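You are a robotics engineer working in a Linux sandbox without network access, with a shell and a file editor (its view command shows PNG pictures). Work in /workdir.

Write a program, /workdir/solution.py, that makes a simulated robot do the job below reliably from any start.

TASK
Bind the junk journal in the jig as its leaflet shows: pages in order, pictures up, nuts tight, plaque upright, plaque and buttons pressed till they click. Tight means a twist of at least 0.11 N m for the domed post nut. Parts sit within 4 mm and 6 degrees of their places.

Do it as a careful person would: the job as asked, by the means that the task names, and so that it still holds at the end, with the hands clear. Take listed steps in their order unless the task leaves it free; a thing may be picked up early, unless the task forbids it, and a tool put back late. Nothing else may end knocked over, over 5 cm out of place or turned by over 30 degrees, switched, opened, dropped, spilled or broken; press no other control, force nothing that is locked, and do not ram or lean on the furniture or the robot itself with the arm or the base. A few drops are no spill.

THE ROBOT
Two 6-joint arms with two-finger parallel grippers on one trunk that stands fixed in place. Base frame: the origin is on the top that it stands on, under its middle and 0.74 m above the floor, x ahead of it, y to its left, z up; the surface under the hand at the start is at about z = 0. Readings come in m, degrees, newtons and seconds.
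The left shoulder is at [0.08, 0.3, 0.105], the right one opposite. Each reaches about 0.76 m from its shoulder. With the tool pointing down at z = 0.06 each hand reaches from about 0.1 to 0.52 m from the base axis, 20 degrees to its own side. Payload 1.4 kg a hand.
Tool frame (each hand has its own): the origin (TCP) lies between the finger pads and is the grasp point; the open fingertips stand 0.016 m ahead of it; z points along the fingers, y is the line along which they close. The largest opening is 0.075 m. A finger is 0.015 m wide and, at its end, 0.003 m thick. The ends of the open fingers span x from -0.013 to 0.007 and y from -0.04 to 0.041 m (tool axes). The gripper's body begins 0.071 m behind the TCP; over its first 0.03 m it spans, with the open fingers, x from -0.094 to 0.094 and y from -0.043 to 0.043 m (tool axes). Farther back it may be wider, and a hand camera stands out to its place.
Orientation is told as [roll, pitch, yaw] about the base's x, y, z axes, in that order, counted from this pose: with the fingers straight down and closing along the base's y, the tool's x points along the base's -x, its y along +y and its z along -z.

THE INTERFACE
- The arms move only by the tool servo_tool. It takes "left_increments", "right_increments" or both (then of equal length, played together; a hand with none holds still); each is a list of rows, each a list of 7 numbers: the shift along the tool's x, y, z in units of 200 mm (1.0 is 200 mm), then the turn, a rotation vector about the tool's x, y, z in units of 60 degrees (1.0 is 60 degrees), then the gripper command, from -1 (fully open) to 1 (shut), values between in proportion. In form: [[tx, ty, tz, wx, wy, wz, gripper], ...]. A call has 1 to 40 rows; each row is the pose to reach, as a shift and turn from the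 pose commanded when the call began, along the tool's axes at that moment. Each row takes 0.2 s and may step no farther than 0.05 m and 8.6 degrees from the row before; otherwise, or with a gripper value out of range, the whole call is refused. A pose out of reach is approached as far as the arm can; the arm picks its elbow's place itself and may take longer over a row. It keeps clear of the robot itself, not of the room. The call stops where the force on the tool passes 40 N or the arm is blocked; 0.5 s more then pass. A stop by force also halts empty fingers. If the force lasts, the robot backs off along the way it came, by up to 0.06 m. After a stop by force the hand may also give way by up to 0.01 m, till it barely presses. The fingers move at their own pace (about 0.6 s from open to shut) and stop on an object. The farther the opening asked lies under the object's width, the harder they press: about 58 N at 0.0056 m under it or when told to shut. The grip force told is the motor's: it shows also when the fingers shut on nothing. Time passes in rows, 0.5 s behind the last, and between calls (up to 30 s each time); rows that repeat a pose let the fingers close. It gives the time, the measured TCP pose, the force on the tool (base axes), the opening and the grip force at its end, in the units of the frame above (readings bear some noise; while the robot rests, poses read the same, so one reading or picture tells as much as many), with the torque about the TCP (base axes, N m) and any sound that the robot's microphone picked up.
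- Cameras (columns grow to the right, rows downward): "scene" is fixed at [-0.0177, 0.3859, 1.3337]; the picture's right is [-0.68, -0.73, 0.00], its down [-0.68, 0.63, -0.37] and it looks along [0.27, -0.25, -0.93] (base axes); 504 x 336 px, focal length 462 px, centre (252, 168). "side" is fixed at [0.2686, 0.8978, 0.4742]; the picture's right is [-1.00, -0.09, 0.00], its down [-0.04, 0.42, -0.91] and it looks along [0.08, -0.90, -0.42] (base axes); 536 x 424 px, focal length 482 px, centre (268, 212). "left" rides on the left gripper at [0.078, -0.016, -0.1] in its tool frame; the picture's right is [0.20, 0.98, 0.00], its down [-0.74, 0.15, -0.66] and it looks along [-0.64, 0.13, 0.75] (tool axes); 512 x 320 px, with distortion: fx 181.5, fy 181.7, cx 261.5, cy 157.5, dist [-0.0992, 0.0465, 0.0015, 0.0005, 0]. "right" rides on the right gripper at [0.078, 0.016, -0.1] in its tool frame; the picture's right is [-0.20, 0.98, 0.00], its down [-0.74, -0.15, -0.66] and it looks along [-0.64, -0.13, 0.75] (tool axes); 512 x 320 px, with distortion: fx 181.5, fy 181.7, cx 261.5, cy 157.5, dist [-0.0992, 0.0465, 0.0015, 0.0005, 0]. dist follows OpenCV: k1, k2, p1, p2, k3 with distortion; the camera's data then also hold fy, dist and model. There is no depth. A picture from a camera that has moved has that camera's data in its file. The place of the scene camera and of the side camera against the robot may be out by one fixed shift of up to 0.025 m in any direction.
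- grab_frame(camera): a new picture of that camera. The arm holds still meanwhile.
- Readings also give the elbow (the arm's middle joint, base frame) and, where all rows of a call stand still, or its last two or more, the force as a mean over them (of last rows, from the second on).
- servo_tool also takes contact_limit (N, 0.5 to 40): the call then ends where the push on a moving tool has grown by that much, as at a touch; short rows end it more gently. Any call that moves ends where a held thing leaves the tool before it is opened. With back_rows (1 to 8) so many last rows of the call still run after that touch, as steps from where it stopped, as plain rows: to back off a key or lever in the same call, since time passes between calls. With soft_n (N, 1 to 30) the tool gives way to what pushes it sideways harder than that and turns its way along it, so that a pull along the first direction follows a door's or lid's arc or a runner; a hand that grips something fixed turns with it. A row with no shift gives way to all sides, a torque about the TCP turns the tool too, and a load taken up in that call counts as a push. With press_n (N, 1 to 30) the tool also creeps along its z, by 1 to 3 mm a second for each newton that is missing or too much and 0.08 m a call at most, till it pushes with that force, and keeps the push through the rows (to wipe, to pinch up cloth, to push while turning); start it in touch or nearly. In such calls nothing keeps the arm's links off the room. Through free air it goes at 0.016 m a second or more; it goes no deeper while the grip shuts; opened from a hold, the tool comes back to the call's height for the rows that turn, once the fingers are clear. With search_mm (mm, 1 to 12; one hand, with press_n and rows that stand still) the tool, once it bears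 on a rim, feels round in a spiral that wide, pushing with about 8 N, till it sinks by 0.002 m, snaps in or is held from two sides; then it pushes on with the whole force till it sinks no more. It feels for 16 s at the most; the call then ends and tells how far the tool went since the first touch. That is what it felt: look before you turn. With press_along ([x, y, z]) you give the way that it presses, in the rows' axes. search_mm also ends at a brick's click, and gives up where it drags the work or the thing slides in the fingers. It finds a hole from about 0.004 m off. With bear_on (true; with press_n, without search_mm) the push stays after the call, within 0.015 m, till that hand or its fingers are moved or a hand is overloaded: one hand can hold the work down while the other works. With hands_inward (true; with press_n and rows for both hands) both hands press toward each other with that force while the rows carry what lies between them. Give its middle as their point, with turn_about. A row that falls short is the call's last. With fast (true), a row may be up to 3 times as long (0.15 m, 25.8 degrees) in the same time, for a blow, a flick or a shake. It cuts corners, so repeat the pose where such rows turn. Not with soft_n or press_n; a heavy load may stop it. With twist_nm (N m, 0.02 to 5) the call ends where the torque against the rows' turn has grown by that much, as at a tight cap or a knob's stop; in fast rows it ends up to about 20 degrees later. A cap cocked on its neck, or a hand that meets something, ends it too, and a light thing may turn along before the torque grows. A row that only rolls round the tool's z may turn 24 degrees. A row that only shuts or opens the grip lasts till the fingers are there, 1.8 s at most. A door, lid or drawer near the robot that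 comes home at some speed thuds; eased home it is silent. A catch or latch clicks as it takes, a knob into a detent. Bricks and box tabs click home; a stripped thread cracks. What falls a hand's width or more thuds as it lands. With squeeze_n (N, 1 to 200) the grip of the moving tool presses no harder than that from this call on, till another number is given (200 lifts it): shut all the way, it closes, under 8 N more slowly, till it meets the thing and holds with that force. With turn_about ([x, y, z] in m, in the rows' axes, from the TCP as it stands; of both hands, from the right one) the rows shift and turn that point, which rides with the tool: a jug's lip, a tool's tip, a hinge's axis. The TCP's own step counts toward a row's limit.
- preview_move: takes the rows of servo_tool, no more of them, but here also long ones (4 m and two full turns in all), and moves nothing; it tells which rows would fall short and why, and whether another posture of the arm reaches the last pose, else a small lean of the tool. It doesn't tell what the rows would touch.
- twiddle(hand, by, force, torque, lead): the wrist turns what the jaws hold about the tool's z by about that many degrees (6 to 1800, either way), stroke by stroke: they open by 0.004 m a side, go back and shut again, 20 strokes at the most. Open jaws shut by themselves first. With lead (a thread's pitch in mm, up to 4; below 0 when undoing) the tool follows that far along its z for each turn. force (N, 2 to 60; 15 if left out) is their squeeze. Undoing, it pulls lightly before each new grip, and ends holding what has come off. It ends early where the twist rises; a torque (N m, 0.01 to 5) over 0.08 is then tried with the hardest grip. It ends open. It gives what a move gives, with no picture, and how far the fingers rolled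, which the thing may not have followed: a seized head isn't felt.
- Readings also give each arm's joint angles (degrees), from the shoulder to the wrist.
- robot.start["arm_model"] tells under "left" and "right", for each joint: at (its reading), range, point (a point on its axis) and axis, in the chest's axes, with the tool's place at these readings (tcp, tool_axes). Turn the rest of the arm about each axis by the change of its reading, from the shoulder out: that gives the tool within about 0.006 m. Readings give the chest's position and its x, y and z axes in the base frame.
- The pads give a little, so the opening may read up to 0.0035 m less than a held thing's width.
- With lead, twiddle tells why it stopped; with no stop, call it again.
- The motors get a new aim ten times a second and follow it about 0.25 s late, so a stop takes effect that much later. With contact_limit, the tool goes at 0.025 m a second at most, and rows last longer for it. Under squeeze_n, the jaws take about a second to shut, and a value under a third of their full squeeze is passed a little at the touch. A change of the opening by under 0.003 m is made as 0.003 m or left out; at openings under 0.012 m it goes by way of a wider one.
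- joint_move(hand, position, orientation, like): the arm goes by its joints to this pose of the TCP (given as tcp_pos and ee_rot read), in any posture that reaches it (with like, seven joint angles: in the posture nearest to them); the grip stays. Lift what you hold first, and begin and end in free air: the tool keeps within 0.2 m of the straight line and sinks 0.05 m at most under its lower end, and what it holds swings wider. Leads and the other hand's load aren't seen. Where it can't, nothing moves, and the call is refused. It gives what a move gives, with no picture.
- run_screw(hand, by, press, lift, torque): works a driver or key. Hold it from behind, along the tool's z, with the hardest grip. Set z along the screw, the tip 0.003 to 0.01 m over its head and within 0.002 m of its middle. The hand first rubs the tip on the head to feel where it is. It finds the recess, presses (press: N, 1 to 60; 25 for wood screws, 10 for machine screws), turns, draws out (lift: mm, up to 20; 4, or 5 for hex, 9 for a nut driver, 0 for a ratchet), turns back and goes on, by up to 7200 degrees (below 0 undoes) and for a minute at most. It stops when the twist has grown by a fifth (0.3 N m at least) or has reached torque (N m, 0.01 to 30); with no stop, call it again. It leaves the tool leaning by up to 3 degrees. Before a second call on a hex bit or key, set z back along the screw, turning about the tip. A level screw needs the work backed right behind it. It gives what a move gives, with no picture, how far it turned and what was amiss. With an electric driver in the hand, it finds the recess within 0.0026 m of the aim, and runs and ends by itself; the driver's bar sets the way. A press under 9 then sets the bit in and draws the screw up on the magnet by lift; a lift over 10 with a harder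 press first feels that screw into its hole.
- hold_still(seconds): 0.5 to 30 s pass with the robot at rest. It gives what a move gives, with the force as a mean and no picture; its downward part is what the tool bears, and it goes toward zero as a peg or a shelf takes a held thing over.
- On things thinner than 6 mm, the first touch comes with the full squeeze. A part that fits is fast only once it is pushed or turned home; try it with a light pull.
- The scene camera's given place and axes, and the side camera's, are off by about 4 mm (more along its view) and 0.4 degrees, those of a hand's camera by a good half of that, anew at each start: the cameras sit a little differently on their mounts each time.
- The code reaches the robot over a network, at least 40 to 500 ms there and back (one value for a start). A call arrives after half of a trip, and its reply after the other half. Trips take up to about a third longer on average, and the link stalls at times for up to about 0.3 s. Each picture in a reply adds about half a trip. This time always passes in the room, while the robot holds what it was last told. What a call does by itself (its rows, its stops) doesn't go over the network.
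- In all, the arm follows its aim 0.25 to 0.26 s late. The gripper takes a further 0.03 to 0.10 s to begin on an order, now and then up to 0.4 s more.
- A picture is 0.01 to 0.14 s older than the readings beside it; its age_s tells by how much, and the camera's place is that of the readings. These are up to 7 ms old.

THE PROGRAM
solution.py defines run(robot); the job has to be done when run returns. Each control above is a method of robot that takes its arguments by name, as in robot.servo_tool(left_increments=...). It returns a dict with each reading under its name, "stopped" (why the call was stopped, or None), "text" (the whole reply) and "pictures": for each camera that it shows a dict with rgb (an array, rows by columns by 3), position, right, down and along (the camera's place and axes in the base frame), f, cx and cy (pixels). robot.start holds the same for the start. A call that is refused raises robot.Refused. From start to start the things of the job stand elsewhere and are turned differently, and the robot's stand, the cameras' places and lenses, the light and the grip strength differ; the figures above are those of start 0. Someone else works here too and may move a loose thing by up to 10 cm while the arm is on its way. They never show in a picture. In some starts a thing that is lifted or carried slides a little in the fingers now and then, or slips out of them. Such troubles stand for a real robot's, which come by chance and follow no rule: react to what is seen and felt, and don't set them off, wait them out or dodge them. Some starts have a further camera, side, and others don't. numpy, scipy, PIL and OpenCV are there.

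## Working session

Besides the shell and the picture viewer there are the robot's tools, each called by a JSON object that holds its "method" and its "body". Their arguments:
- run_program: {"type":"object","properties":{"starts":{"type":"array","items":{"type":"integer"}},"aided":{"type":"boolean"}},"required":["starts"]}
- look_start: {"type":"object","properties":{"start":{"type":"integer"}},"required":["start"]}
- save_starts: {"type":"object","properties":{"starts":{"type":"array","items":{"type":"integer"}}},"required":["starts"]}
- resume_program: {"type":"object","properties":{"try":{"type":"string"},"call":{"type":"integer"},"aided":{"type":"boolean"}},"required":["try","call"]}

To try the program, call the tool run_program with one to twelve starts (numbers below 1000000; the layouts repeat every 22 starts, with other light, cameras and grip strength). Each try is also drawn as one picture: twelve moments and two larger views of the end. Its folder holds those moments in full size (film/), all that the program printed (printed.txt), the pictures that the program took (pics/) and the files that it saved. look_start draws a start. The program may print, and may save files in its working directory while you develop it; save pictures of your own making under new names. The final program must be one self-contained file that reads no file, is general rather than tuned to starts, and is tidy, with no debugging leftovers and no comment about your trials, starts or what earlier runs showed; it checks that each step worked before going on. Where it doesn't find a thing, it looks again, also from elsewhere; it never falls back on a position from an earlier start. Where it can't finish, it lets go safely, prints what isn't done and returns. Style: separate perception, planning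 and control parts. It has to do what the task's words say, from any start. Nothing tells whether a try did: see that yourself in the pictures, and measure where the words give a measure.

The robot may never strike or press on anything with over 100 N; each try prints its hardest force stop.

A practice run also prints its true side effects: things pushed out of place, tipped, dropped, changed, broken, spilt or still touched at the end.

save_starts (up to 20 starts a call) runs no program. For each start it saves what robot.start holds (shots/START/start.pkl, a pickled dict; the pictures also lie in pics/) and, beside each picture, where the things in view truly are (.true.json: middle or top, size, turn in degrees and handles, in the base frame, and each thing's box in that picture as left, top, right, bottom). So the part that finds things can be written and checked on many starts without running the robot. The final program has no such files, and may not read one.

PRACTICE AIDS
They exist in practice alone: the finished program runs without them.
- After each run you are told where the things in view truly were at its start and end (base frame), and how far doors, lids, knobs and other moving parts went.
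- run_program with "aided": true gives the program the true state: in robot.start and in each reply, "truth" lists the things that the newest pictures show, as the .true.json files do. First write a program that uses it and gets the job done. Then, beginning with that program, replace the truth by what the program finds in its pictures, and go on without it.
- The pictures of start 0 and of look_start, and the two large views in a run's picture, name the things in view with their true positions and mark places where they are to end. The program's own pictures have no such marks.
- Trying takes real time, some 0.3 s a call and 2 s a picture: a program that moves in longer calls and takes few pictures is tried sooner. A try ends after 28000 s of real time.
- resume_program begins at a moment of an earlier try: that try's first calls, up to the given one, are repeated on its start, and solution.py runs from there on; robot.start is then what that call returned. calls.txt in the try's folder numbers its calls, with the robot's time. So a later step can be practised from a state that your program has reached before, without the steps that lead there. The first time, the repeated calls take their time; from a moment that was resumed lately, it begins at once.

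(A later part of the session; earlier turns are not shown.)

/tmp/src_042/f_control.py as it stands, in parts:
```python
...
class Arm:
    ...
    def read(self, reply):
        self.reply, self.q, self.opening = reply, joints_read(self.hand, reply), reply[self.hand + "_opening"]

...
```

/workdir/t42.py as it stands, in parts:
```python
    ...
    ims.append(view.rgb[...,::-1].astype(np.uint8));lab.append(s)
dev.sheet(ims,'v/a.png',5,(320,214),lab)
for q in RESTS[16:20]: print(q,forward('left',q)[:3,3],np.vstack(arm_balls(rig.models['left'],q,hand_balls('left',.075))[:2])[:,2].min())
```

```bash
cd /workdir && ls && cmp solution.py /tmp/solution_042.py && echo same && wc -l solution.py src/*.py && cat t83.py && cat t84.py && cat t85.py
```

```text
__pycache__
ba1.py
build.py
cu.py
dev.py
dry.py
e80.py
e81.py
e82.py
e83.py
e84.py
ed.py
f1.py
f2.py
f3.py
g1.py
geo.py
hints_all.pkl
jigs.pkl
lg.sh
lib0.py
m.py
mont.py
pics
pk.py
pl.py
plaque_avg.pkl
runs
shots
solution.py
src
src_ctx6
start0
stub_aside.py
stub_drop.py
stub_full.py
stub_prev.py
stub_prev2.py
stub_prev3.py
stub_prev4.py
stub_w1.py
t1.py
t10.py
t11.py
t12.py
t13.py
t14.py
t15.py
t16.py
t17.py
t18.py
t19.py
t2.py
t20.py
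t21.py
t22.py
t23.py
t24.py
t25.py
t26.py
t27.py
t28.py
t29.py
t3.py
t30.py
t31.py
t32.out
t32.py
t33.py
t34.py
t35.py
t36.py
t37.py
t38.py
t4.py
t40.py
t41.py
t42.py
t43.py
t44.py
t45.py
t5.py
t50.py
t51.py
t52.py
t53.py
t54.py
t55.py
t56.py
t57.py
t58.py
t59.py
t6.py
t60.py
t61.py
t62.py
t63.py
t64.py
t65.py
t66.py
t67.py
t68.py
t69.py
t7.py
t8.py
t80.py
t81.py
t82.py
t83.py
t84.py
t85.py
t86.py
t9.py
tab.py
top.py
unused.py
v
x_old.py
zoom.py
same
  3084 solution.py
   301 src/a_geometry.py
   415 src/b_vision.py
   150 src/c_things.py
   348 src/c_things_small.py
   176 src/d_planning.py
   335 src/e_plans.py
   353 src/e_plans_small.py
   259 src/f_control.py
   109 src/g_task.py
   270 src/h_sheets.py
   366 src/i_parts.py
    23 src/z_run.py
  6189 total
import glob,json,cv2,numpy as np,dev
ns={};exec(open('solution.py').read(),ns);globals().update({k:v for k,v in ns.items() if k[0]!='_'})
J={120:(.27,.09),121:(.27,.14),122:(.27,.09),123:(.32,.04),124:(.32,-.16),125:(.32,-.26),126:(.32,.04),127:(.32,.14),128:(.32,.14),129:(.32,.04),130:(.27,.09),131:(.32,.14)}
def load(f):
    p=json.load(open(f[:-3]+'json'));p['rgb']=cv2.imread(f)[...,::-1]
    return View(p,told_pose(p),np.array([[9,9,9,.01]]))
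def top(v,s,step=0.0005):
    return v.plan(pose((*J[s],0.062)),(0.1,0.08),step)[0][::-1,::-1,::-1].astype(np.uint8)
def files(s):
    return sorted((f for f in glob.glob(f'runs/042_start{s}/pics/*.png') if f.endswith(('left.png','right.png'))),key=lambda f:int(f.split('/')[-1].split('_')[0]))
if __name__=='__main__':
    ims=[top(load(files(s)[-1]),s) for s in J]
    dev.sheet(ims,'v/a.png',6,(320,400),[str(s) for s in J])
from t83 import *
rows=[]
for s in J:
    groups=[];last=None
    for f in files(s):
        p=json.load(open(f[:-3]+'json'));c=np.array(p['position']);key=(f.split('_')[-1],tuple((c*200).round()))
        if last is not None and key[0]==last[0] and norm(c-lastc)<0.004: groups[-1].append(f)
        else: groups.append([f])
        last,lastc=key,c
    watch=[g for g in groups if len(g)>=4 and norm(np.array(json.load(open(g[0][:-3]+'json'))['position'])[:2]-J[s])<0.13 and json.load(open(g[0][:-3]+'json'))['along'][2]<-0.6][:11]
    print(s,len(watch),[len(g) for g in watch])
    ims=[cv2.resize(top(load(g[-1]),s,0.001),(96,120),interpolation=cv2.INTER_AREA) for g in watch]
    ims+=[np.zeros((120,96,3),np.uint8)]*(11-len(ims))
    row=np.hstack(ims);cv2.putText(row,str(s),(2,12),0,0.45,(0,255,255),1);rows.append(row)
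cv2.imwrite('v/b.png',np.hstack([np.vstack(rows[:6]),np.zeros((720,12,3),np.uint8),np.vstack(rows[6:])]))
ends=[cv2.imread(sorted(glob.glob(f'runs/042_start{s}/film/*.png'))[-1]) for s in J]
dev.sheet(ends,'v/c.png',4,(480,320),[str(s) for s in J])
from t83 import *
import time
def view(f):
    p=json.load(open(f[:-3]+'json'));p['rgb']=cv2.imread(f)[...,::-1]
    return View(p,told_pose(p),np.array([[9,9,9,.01]]))
for s in J:
    b=Bench(flat_pose((*J[s],0),0));b.laid=list(LEAFLET_ORDER);b.tray=flat_pose((2,2,0),0)
    b.mounted=[Part(k,seat_of(b,k,p)) for k,p in PART_ORDER[:5]]
    seat=seat_of(b,'plaque',STUDS[0]);res=[]
    for f in files(s)[-14:]:
        v=view(f);c=v.eye
        if norm(c[:2]-J[s])>0.14 or not v.shows(seat[None,:3,3],25).all(): continue
        j=locate_jig(v,b,0.012,3,around=[(seat,part_shape('plaque'))])
        if j.match<0.22: continue
        v.T=b.jig@inverse(j.T)@v.T
        fit=refit_part(v,b,Part('plaque',seat),0.002,0.0005,0,6,600)
        if fit.match>0.25: res.append((round(fit.match,2),round(yaw_of(fit.T),1),round(norm((fit.T-seat)[:2,3])*1e3,1)))
    print(s,'(match, deg, mm):',[tuple(map(float,r)) for r in sorted(res)[::-1][:3]],flush=True)
```

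```bash
cd /workdir && cat runs/043_start139/printed.txt; ls runs/043_start139 runs/043_start139/pics | head -150; cat runs/043_start133/printed.txt
```

```text
again, because the washer doesn't go on
again, because there is no place to set the washer down
again, because there is no place to set the washer down
Not done: washer, washer, nut, nut, plaque, button, button; there is no place to set the washer down.
runs/043_start139:
calls.txt
film
film.png
pics
printed.txt
solution.py

runs/043_start139/pics:
000_left.json
000_left.png
000_right.json
000_right.png
000_scene.json
000_scene.png
000_side.json
000_side.png
013_left.json
013_left.png
015_left.json
015_left.png
018_left.json
018_left.png
021_left.json
021_left.png
025_left.json
025_left.png
027_left.json
027_left.png
030_left.json
030_left.png
034_right.json
034_right.png
037_right.json
037_right.png
040_right.json
040_right.png
042_right.json
042_right.png
045_right.json
045_right.png
047_right.json
047_right.png
051_right.json
051_right.png
055_right.json
055_right.png
059_right.json
059_right.png
074_left.json
074_left.png
087_right.json
087_right.png
090_right.json
090_right.png
093_right.json
093_right.png
096_right.json
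096_right.png
099_right.json
099_right.png
103_right.json
103_right.png
106_right.json
106_right.png
108_right.json
108_right.png
117_right.json
117_right.png
121_right.json
121_right.png
135_left.json
135_left.png
146_right.json
146_right.png
148_right.json
148_right.png
151_right.json
151_right.png
154_right.json
154_right.png
156_right.json
156_right.png
165_right.json
165_right.png
171_right.json
171_right.png
185_left.json
185_left.png
196_right.json
196_right.png
208_left.json
208_left.png
218_right.json
218_right.png
220_right.json
220_right.png
223_right.json
223_right.png
226_right.json
226_right.png
228_right.json
228_right.png
237_right.json
237_right.png
240_right.json
240_right.png
253_left.json
253_left.png
264_right.json
264_right.png
266_right.json
266_right.png
269_right.json
269_right.png
272_right.json
272_right.png
275_right.json
275_right.png
278_right.json
278_right.png
281_right.json
281_right.png
283_right.json
283_right.png
286_right.json
286_right.png
294_right.json
294_right.png
297_right.json
297_right.png
311_left.json
311_left.png
321_right.json
321_right.png
323_right.json
323_right.png
326_right.json
326_right.png
328_right.json
328_right.png
330_right.json
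330_right.png
333_right.json
333_right.png
341_right.json
341_right.png
344_right.json
344_right.png
357_left.json
again, because the washer doesn't go on
again, because the washer doesn't go on
The journal is bound.
```

```bash
cd /workdir && python - <<'E'
import re
s=open('t83.py').read()
s=re.sub(r"J=\{.*\}\n","J={132:(.32,.14),133:(.22,.04),134:(.32,.14),135:(.32,.14),136:(.27,.09),137:(.32,.14),138:(.32,-.26),139:(.32,-.26),140:(.32,.14),141:(.32,.14)}\n",s,count=1)
s=s.replace('042','043').replace("'v/a.png',6","'v/a.png',5")
open('t83.py','w').write(s)
s=open('t84.py').read().replace('042','043').replace('rows[:6]','rows[:5]').replace('rows[6:]','rows[5:]').replace('(720,12,3)','(600,12,3)')
open('t84.py','w').write(s)
E
python t83.py; python t84.py; python t85.py
```

```text
132 11 [6, 5, 5, 5, 5, 5, 5, 5, 6, 5, 6]
133 11 [5, 8, 5, 9, 7, 7, 7, 6, 6, 5, 5]
134 11 [5, 5, 5, 6, 6, 5, 6, 9, 6, 5, 6]
135 11 [6, 5, 8, 6, 7, 8, 5, 5, 9, 5, 20]
136 11 [6, 13, 7, 6, 5, 6, 6, 5, 6, 6, 6]
137 11 [5, 5, 7, 5, 5, 5, 5, 7, 5, 8, 7]
138 11 [6, 17, 6, 6, 5, 5, 5, 5, 10, 5, 7]
139 11 [9, 6, 6, 10, 7, 8, 12, 6, 7, 6, 6]
140 11 [5, 5, 6, 7, 7, 5, 6, 8, 5, 6, 5]
141 11 [5, 9, 6, 5, 5, 5, 5, 6, 5, 5, 5]
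132 (match, deg, mm): [(0.37, 0.2, 0.3), (0.35, -0.3, 0.5), (0.34, -0.6, 0.6)]
133 (match, deg, mm): [(0.36, -0.7, 0.3), (0.34, -0.7, 0.1), (0.28, 0.3, 1.1)]
134 (match, deg, mm): [(0.43, -0.1, 0.5), (0.38, 0.1, 0.3), (0.38, -0.1, 0.4)]
135 (match, deg, mm): [(0.36, 0.1, 0.5), (0.31, 0.5, 1.5), (0.31, 0.4, 0.5)]
136 (match, deg, mm): [(0.32, -0.6, 0.3), (0.3, 0.0, 0.7), (0.26, 0.1, 0.7)]
137 (match, deg, mm): [(0.38, -1.5, 0.9), (0.36, -1.1, 0.5), (0.36, -1.5, 0.4)]
138 (match, deg, mm): [(0.32, -0.5, 0.4), (0.29, -0.2, 0.6), (0.27, -0.7, 3.0)]
139 (match, deg, mm): []
140 (match, deg, mm): [(0.38, 0.2, 0.7), (0.32, 0.4, 0.1), (0.31, -0.5, 1.4)]
141 (match, deg, mm): [(0.38, -0.2, 0.7), (0.28, -0.2, 0.5), (0.27, 0.4, 0.5)]
```

```bash
cd /workdir && cat src/i_parts.py
```

```text
# =============================================================================
# The job: strip, washers, nuts, plaque and buttons
# =============================================================================


class Lookout:
    """Finds the small parts, also when they have been moved or dropped."""

    def __init__(self, place):
        self.place, self.bench, self.looks, self.searched = place, place.bench, 0, False

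    def look(self, sight):
        def look():
            self.looks += 1
            postures = {hand: arm.q for hand, arm in self.place.arms.items()}
            hand, q = best_lookout(self.place.rig.models, self.bench, postures, sight, self.looks)
            arm = self.place.arms[hand]
            if arm.width > 0:
                arm.grip(0.0)
            self.place.travel(arm, q)
            return arm, arm.look()

        return persist(look, times=3)

    def find_tray(self):
        points = apply(self.bench.jig, [0.2 * Y, *itertools.product((-0.18, 0, 0.18), (0.1, 0.31), (0,))])
        for _ in range(4):
            _, view = self.look(Sight(points, Z, 20, (0.27, 0.35)))
            fit = find_tray(view, self.bench)
            show(fit, "tray")  #DBG
            if fit is not None and fit.match > GOOD_MATCH:
                self.bench.tray = level(fit.T)
                self.bench.take_in(view)
                for part in self.bench.tray_parts():
                    self.bench.expect(part)
                return
        raise Trouble("the tray was not found")

    def search(self, kind):
        """Looks over all the table round the jig, for the sake of a part of that kind."""
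        if kind in ("strip", "washer"):
            self.find_tray()
        self.searched, unseen = True, table_points(self.bench)
        enough = 0.015 * len(unseen)
        for _ in range(9):
            if len(unseen) < enough:
                break
            patch = next_patch(self.bench, unseen)
            _, view = self.look(Sight(patch, Z, 20, (0.25, 0.32)))
            self.bench.take_in(view)
            if kind == "strip":
                self.bench.hints += spot_strip(view, patch[0])
            show_view(view, "survey", len(unseen))  #DBG
            seen = np.all([view_quality(view, self.bench, unseen + 0.007 * d) > 0.4 for d in (X, Y, -X, -Y)], 0)
            unseen = unseen[~seen & (np.linalg.norm(unseen - patch[0], axis=1) > 0.02)]
        note("hints", [(h.look, round(float(h.strength), 1), (h.T - self.bench.jig)[:2, 3].round(3).tolist()) for h in self.bench.hints])  #DBG

    def inspect(self, kind, hint):
        """Looks closely at a hint, from a little away from the jig, and returns the part if it is one of that kind."""
        point = hint.T[:3, 3]
        away = unit((point - self.bench.jig[:3, 3]) * [1, 1, 0] + 1e-6)
        _, view = self.look(Sight(point + 0.025 * np.array([0 * X, X, Y, -X, -Y]), Z + 0.1 * away, 12, (0.15, 0.22)))
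        if kind != "strip":
            self.bench.forget(hint.look, point)
        self.bench.take_in(view)
        near = [new for new in self.bench.hints if new.look == hint.look and norm((new.T - hint.T)[:2, 3]) < 0.013]
        return identify(view, self.bench, kind, max(near, key=lambda new: new.strength, default=hint).T)

    def look_at_journal(self):
        """A picture of the journal from straight above, the camera's pose fixed by the jig."""
        arm, view = self.look(Sight(jig_points(self.bench), Z, 10, (0.17, 0.22)))
        fit = locate_jig(view, self.bench)
        if fit.match > GOOD_MATCH - 0.08:
            self.place.learn(arm, view, fit)
        return view

    def find(self, kind, lost=False):
        """The part of that kind to take next; one that was `lost` is first looked for on the journal."""
        for _ in range(2 * lost):
            part = find_on_journal(self.look_at_journal(), self.bench, kind)
            if part is not None:
                return part
        if kind == "nut" and not self.searched:
            self.search(kind)
        for again in (True, True, True, True, False):
            tried = []
            while len(tried) < 5:
                hints = [hint for hint in self.bench.hints if hint.look == LOOKS[kind]
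                         and all(norm((hint.T - old.T)[:2, 3]) > 0.013 for old in tried)]
                if not hints:
                    break
                tried.append(max(hints, key=lambda hint: hint.strength))
                part = self.inspect(kind, tried[-1])
                if part is not None:
                    return part
            if again:
                self.search(kind)
        raise Missing(f"no {kind} was found")


class Piece:
    """Brings one small part home on the journal."""

    def __init__(self, place, lookout, kind, spot):
        self.place, self.lookout, self.bench, self.models = place, lookout, place.bench, place.rig.models
        self.kind, self.spot, self.seat = kind, spot, seat_of(place.bench, kind, spot)
        self.arm = self.hold = self.width = self.part = None
        self.failed, self.grasp, self.lost = [], None, False

    def mount(self):
        persist(self.bring, lambda: persist(self.recover, times=3), 8)
        self.bench.mounted.append(Part(self.kind, self.seat))

    def bring(self):
        """Takes the part, setting it down for a better hold where that is needed, and puts it on its pin."""
        for _ in range(7):
            self.grasp = None
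            self.part = self.lookout.find(self.kind, self.lost)
            self.lost = self.part.T[2, 3] > JIG_SIZE[2]
            grasp = plan_grasp(self.models, self.bench, self.part, self.seat, self.failed)
            if grasp is None:
                self.shove(self.part)
                continue
            self.pick(self.part, grasp)
            if grasp.final:
                self.fit_on()
                return self.leave_home()
            self.set_down()
        raise Trouble(f"no good hold on the {self.kind} was found")

    def recover(self):
        """After a trouble: leaves the part on the table, and takes the hand away."""
        if self.grasp is None:
            return
        self.failed.append(self.grasp.hold)
        if self.hold is not None and self.arm.holding:
            self.arm.glide(shifted(self.arm.tool, 0.02 * Z), free=False)
            self.set_down()
        else:
            self.let_go()
            self.place.back_off(self.arm)

    def take_on(self, grasp, room):
        """Gives the part to the hand of that grasp, and opens its fingers by `room` more than the grasp is wide."""
        self.grasp, self.arm, self.width = grasp, self.place.arms[grasp.hold.hand], grasp.width
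        self.arm.grip(grasp.width + room)

    def taken(self, hold):
        self.hold, self.arm.load, self.lost = hold, part_balls(self.kind, inverse(hold)), True

    def let_go(self, room=FINGER_ROOM):
        self.arm.grip(self.width + room)
        self.hold, self.arm.load = None, NO_BALLS

    def shove(self, part):
        """Pushes a part that can't be grasped where it lies into the open, with shut fingers."""
        hold, way = plan_shove(self.models, self.bench, part, self.failed)
        self.take_on(Grasp(hold, 0.0, False), 0.0)
        arm, behind = self.arm, part.T @ hold.T
        note("shove", arm.hand, behind[:3, 2].round(2), behind[:3, 1].round(2), way)  #DBG
        self.place.make_way(arm, [backed(behind, 0.03), behind, shifted(behind, way)])
        self.place.travel(arm, arm.model.joints(backed(behind, 0.03)))
        arm.glide(backed(behind, 0.012))
        arm.glide(behind, behind, step=0.003, free=False)
        show_view(arm.look(), "behind_" + self.kind, arm.shortfall * 1e3, arm.reply[arm.hand + "_wrist_force"])  #DBG
        with suppress(Stop):
            arm.glide(shifted(behind, way), step=0.002, free=False)
        self.bench.forget(LOOKS[self.kind], part_middle(part))
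        self.bench.expect(Part(self.kind, shifted(part.T, (arm.tool - behind)[:3, 3] * [1, 1, 0] - 0.004 * unit(way))))
        show_view(arm.look(), "shoved_" + self.kind, arm.shortfall * 1e3, arm.reply[arm.hand + "_wrist_force"])  #DBG
        clear = shifted(arm.tool, 0.003 * (Z - unit(way)))
        arm.glide(clear, backed(clear, 0.03), free=False)

    def pick(self, part, grasp):
        self.take_on(grasp, FINGER_ROOM)
        arm, bench, hold = self.arm, self.bench, grasp.hold.T
        note("grasp", self.kind, arm.hand, grasp.final, "tip", apply(hold, FINGER_REACH * Z) * 1e3, "tool z", (part.T @ hold)[:3, 2].round(2))  #DBG
        self.place.make_way(arm, [backed(part.T @ hold, APPROACH), part.T @ hold])
        self.place.travel(arm, arm.model.joints(backed(part.T @ hold, APPROACH)))
        view = arm.look(fine=True)
        if view_quality(view, bench, part_middle(part) + 0.007 * np.array([X, Y, -X, -Y])).min() > 0:
            fit = likelier(refit_part(view, bench, part, 0.0025, 0.0003, 0, 2),
                           refit_part(view, bench, part, 0.007, 0.0003, 0, 4, 900))
            show(fit, "ready_" + self.kind)  #DBG
            if fit.match < PART_MATCH or apart(fit.T, part.T)[0] > 0.011:
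                raise Trouble(f"the {self.kind} isn't where it was")
            part = Part(self.kind, fit.T)
        arm.glide(backed(part.T @ hold, 0.02))
        arm.glide(part.T @ hold, step=0.004, free=False)
        part = Part(self.kind, shifted(part.T, self.touch_down(part.T @ hold) * Z))
        show_view(arm.look(), "at_" + self.kind, (arm.tool - part.T @ hold)[:3, 3] * 1e3)  #DBG
        held = inverse(arm.tool) @ part.T
        arm.grip(0.0)
        note("gripped", arm.opening, arm.reply[arm.hand + "_gripper_force"])  #DBG
        if not arm.holding or abs(arm.opening + 0.001 - grasp.width) > 0.004:
            raise Trouble(f"the fingers missed the {self.kind}")
        held[1, 3] = inverse(hold)[1, 3]
        self.taken(inverse(held))
        bench.forget(LOOKS[self.kind], part_middle(part))
        arm.glide(backed(arm.tool, 0.012), step=0.004, free=False)
        arm.withdraw(APPROACH - 0.012)

    def touch_down(self, tool):
        """Feels with the fingertips for the ground just under them, and returns how much higher it is than thought."""
        arm = self.arm
        tips = placed(tool, fine_hand_balls(arm.hand, arm.width))
        gap = (tips[:, 2] - tips[:, 3] - self.bench.ground(tips[:, :3])).min()
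        if gap > 0.008:
            return 0.0
        for beyond in (0.0035, 0.006):
            arm.glide(shifted(tool, -(gap + beyond) * Z), step=0.003, free=False)
            if arm.shortfall[2] < -0.002:
                break
        rise = float(np.clip((arm.tool - tool)[2, 3] + gap, -0.004, 0.0045))
        note("touch", "gap", gap * 1e3, "rise", rise * 1e3, "short", arm.shortfall * 1e3)  #DBG
        arm.glide(shifted(tool, (rise - 0.0015 * (gap < 0.001)) * Z), step=0.003, free=False)
        return rise

    def set_down(self):
        arm = self.arm
        T = plan_set_down(self.models, self.bench, self.part, Grasp(Hold(arm.hand, self.hold), self.width, False), self.seat)
        tool = T @ self.hold
        self.place.make_way(arm, [backed(tool, APPROACH), tool])
        self.place.travel(arm, arm.model.joints(backed(tool, APPROACH)))
        arm.glide(backed(tool, 0.015))
        arm.glide(shifted(tool, -0.002 * Z), step=0.004, free=False)
        show_view(arm.look(), "down_" + self.kind, arm.shortfall * 1e3)  #DBG
        self.let_go()
        self.bench.expect(Part(self.kind, T))
        self.lost = False
        arm.withdraw(APPROACH)

    def fit_on(self):
        """Puts the held part on its pin, and presses or screws it home if it is one that snaps or has a thread."""
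        arm = self.arm
        seat = best_seat(arm.model, self.bench, self.kind, self.seat, self.hold, self.width)[0]
        snaps = self.kind in SNAPPING
        on_top = shifted(seat, (STUD_HEIGHT if snaps else POST_TOP - seat[2, 3]) * Z)
        self.place.make_way(arm, [shifted(on_top, HOVER * Z) @ self.hold, seat @ self.hold])
        self.place.travel(arm, arm.model.joints(shifted(on_top, HOVER * Z) @ self.hold))
        for side, pecks in ((1, 12), (-1, 16), (1, 20)):
            self.sight()
            self.place.rig.sounds.clear()
            if self.thread(on_top, side, pecks) and (not snaps or self.snap()):
                return self.screw_down(seat) if self.kind == "nut" else None
            arm.glide(shifted(arm.tool, 0.008 * Z), shifted(on_top, HOVER * Z) @ self.hold, step=0.005, free=False)
            arm.get_in_step()
        raise Trouble(f"the {self.kind} doesn't go on")

    def leave_home(self):
        """Lets the part go and makes sure that it is on its seat."""
        self.let_go(0.008)
        tool = self.arm.tool
        persist(self.check_seat, lambda: self.press_down(tool), 3 if self.kind == "washer" else 1)

    def check_seat(self):
        """Draws the hand back and looks at the part's seat, from up to four places."""
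        with suppress(Stop):
            self.arm.withdraw(APPROACH)
        looks = [lambda: self.arm.look(fine=True), *[self.lookout.look_at_journal] * 3]
        if not any(is_home(look(), self.bench, Part(self.kind, self.seat)) for look in looks):
            raise Trouble(f"the {self.kind} isn't on its seat")

    def press_down(self, tool):
        """Taps on the post's top and on either side of it with shut fingers, to level a washer that hangs askew there."""
        arm = self.arm
        tool = shifted(tool, level(self.seat, POST_TOP - 0.002)[:3, 3] - apply(tool, FINGER_REACH * Z))
        arm.grip(0.0)
        self.place.make_way(arm, [shifted(tool, HOVER * Z), tool])
        self.place.travel(arm, arm.model.joints(shifted(tool, HOVER * Z)))
        for aside in (0, 0.0045, -0.0045):
            tap = tool @ pose(aside * Y)
            arm.glide(shifted(tap, 0.012 * Z), tap, tap, shifted(tap, 0.012 * Z), step=0.003, free=False)
            show_view(arm.look(), "pressed_" + self.kind, arm.shortfall * 1e3)  #DBG

    def sight(self):
        """Looks past the held part at the jig, and corrects both the arm's model and the hold."""
        arm, bench = self.arm, self.bench
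        arm.check_load()
        view = arm.look(fine=True)
        carried = inverse(view.T) @ arm.tool
        fit = locate_jig(view, bench, around=[(arm.tool @ inverse(self.hold), part_shape(self.kind))])
        show(fit, "jig")  #DBG
        if fit.match > GOOD_MATCH - 0.08:
            self.place.learn(arm, view, fit)
        tool = view.T @ carried
        part = Part(self.kind, tool @ inverse(self.hold))
        held = likelier(*(locate_in_hand(view, bench, part, tool, slip) for slip in (0.0015, 0.005)))
        T = held.T if held.match > PART_MATCH else held.guess
        middle = (inverse(tool) @ T @ self.grasp.hold.T)[1, 3]
        arm.model.learn_pinch(middle, held.support.sum() * (held.match > PART_MATCH))
        show(held, "held_" + self.kind, "tilt", tilt_of(held.T), "mid", middle * 1e3, arm.model.pinch_middle * 1e3)  #DBG
        self.taken(inverse(shifted(T, (arm.model.pinch_middle - middle) * tool[:3, 1])) @ arm.tool)

    def land(self, T, depth, stir=()):
        """Lifts the part a little, takes it over the pose T and sends it that far below; returns its shift from T."""
        arm, below = self.arm, shifted(T, -depth * Z)
        here = arm.tool @ inverse(self.hold)
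        lifted, above = shifted(here, max(T[2, 3] + 0.0035 - here[2, 3], 0) * Z), shifted(T, 0.0035 * Z)
        poses = [lifted, lifted, above, above, below, *(below @ motion for motion in stir)]
        arm.glide(*(each @ self.hold for each in poses), step=0.003, free=False)
        return (arm.tool @ inverse(self.hold) - T)[:3, 3]

    def thread(self, on_top, side, pecks):
        """Feels for the pin's top with the part held aside, then pecks about till the part sinks below that height."""
        depth, least, *believed = SINKING[self.kind]
        aside = 0.005 * side * unit((on_top @ self.hold)[:3, 1] * [1, 1, 0])
        rim = self.land(shifted(on_top, aside), 0.008)[2]
        note("rim", rim * 1e3, self.arm.reply[self.arm.hand + "_wrist_force"])  #DBG
        if rim < -0.0078:
            return False
        on_top, aims, landings = shifted(on_top, np.clip(rim, *believed) * Z), [], []
        while len(aims) < pecks:
            aim = next_peck(aims, landings, 0.0014 * pecks / 12)
            stir = stirring(0.002, 1.2 * (self.kind == "strip")) if aims and self.kind in ("strip", "washer", "nut") else ()
            aims.append(aim)
            landings.append(aim + self.land(shifted(on_top, aim), depth, stir))
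            note("peck", (aim * 1e3).round(1), (landings[-1] * 1e3).round(1), self.arm.reply[self.arm.hand + "_wrist_force"])  #DBG
            if landings[-1][2] < -least or self.place.rig.heard("snap", "click") or is_caught(aims, landings):
                return True
            on_top = shifted(on_top, max(landings[-1][2] - 0.0007, 0) * Z)
        return False

    def snap(self):
        """Presses harder and harder till the part is heard to snap in."""
        arm, rig = self.arm, self.place.rig
        rest, point = arm.q, apply(arm.tool, inverse(self.hold)[:3, 3])
        for force in (12, 19, 26, 32, 38):
            if not rig.heard("snap", "click"):
                arm.push(rest, point, force)
                note("pushed", force, ((arm.tool - arm.model.tool(rest))[:3, 3] * 1e3).round(1), arm.reply[arm.hand + "_wrist_force"], arm.reply[arm.hand + "_wrist_torque"], rig.sounds)  #DBG
        arm.follow(np.linspace(arm.goal, rest, 3)[1:], free=False)
        return rig.heard("snap", "click")

    def screw_down(self, seat):
        """Turns the nut stroke by stroke till two strokes running end on the twist that it takes."""
        arm = self.arm
        angles = stroke_angles(arm.model, self.bench, seat, self.hold, self.width)
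        start, turned, tight = (arm.tool @ inverse(self.hold))[2, 3] - seat[2, 3] - 0.0005, 0, 0

        def way(angles):
            height = start - min(THREAD_LEAD * turned / 360, 0.003)
            return arm.model.joints(shifted(seat @ pose(R=turns(2, angles)), height * Z) @ self.hold)

        def angle():
            return angles[np.argmin(effort(way(angles), arm.q))]

        while turned < 4000:
            if turned:
                arm.grip(self.width + 0.008)
                arm.get_in_step()
                back = min(angle() + 48 if tight else 360, angles[0])
                with suppress(Stop):
                    arm.follow(way(np.arange(angle(), back + 1, STROKE_STEP)), free=False)
                arm.grip(0.0)
                if not arm.holding:
                    raise Trouble("the nut has come off its post")
            first = angle()
            stroke = np.arange(first, angles[-1] - 1, -3)[:16] if tight else angles[angles <= first]
            tight = tight + 1 if arm.twist(way(stroke), TIGHT) else 0
            turned += max(first - angle(), STROKE_STEP)
            note("stroke", turned, tight, angles[[0, -1]], ((arm.tool @ inverse(self.hold) - seat)[:3, 3] * 1e3).round(1), arm.reply[arm.hand + "_wrist_torque"])  #DBG
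            if tight == 2:
                return
        self.let_go(0.008)
        raise Trouble("the nut doesn't get tight")
```

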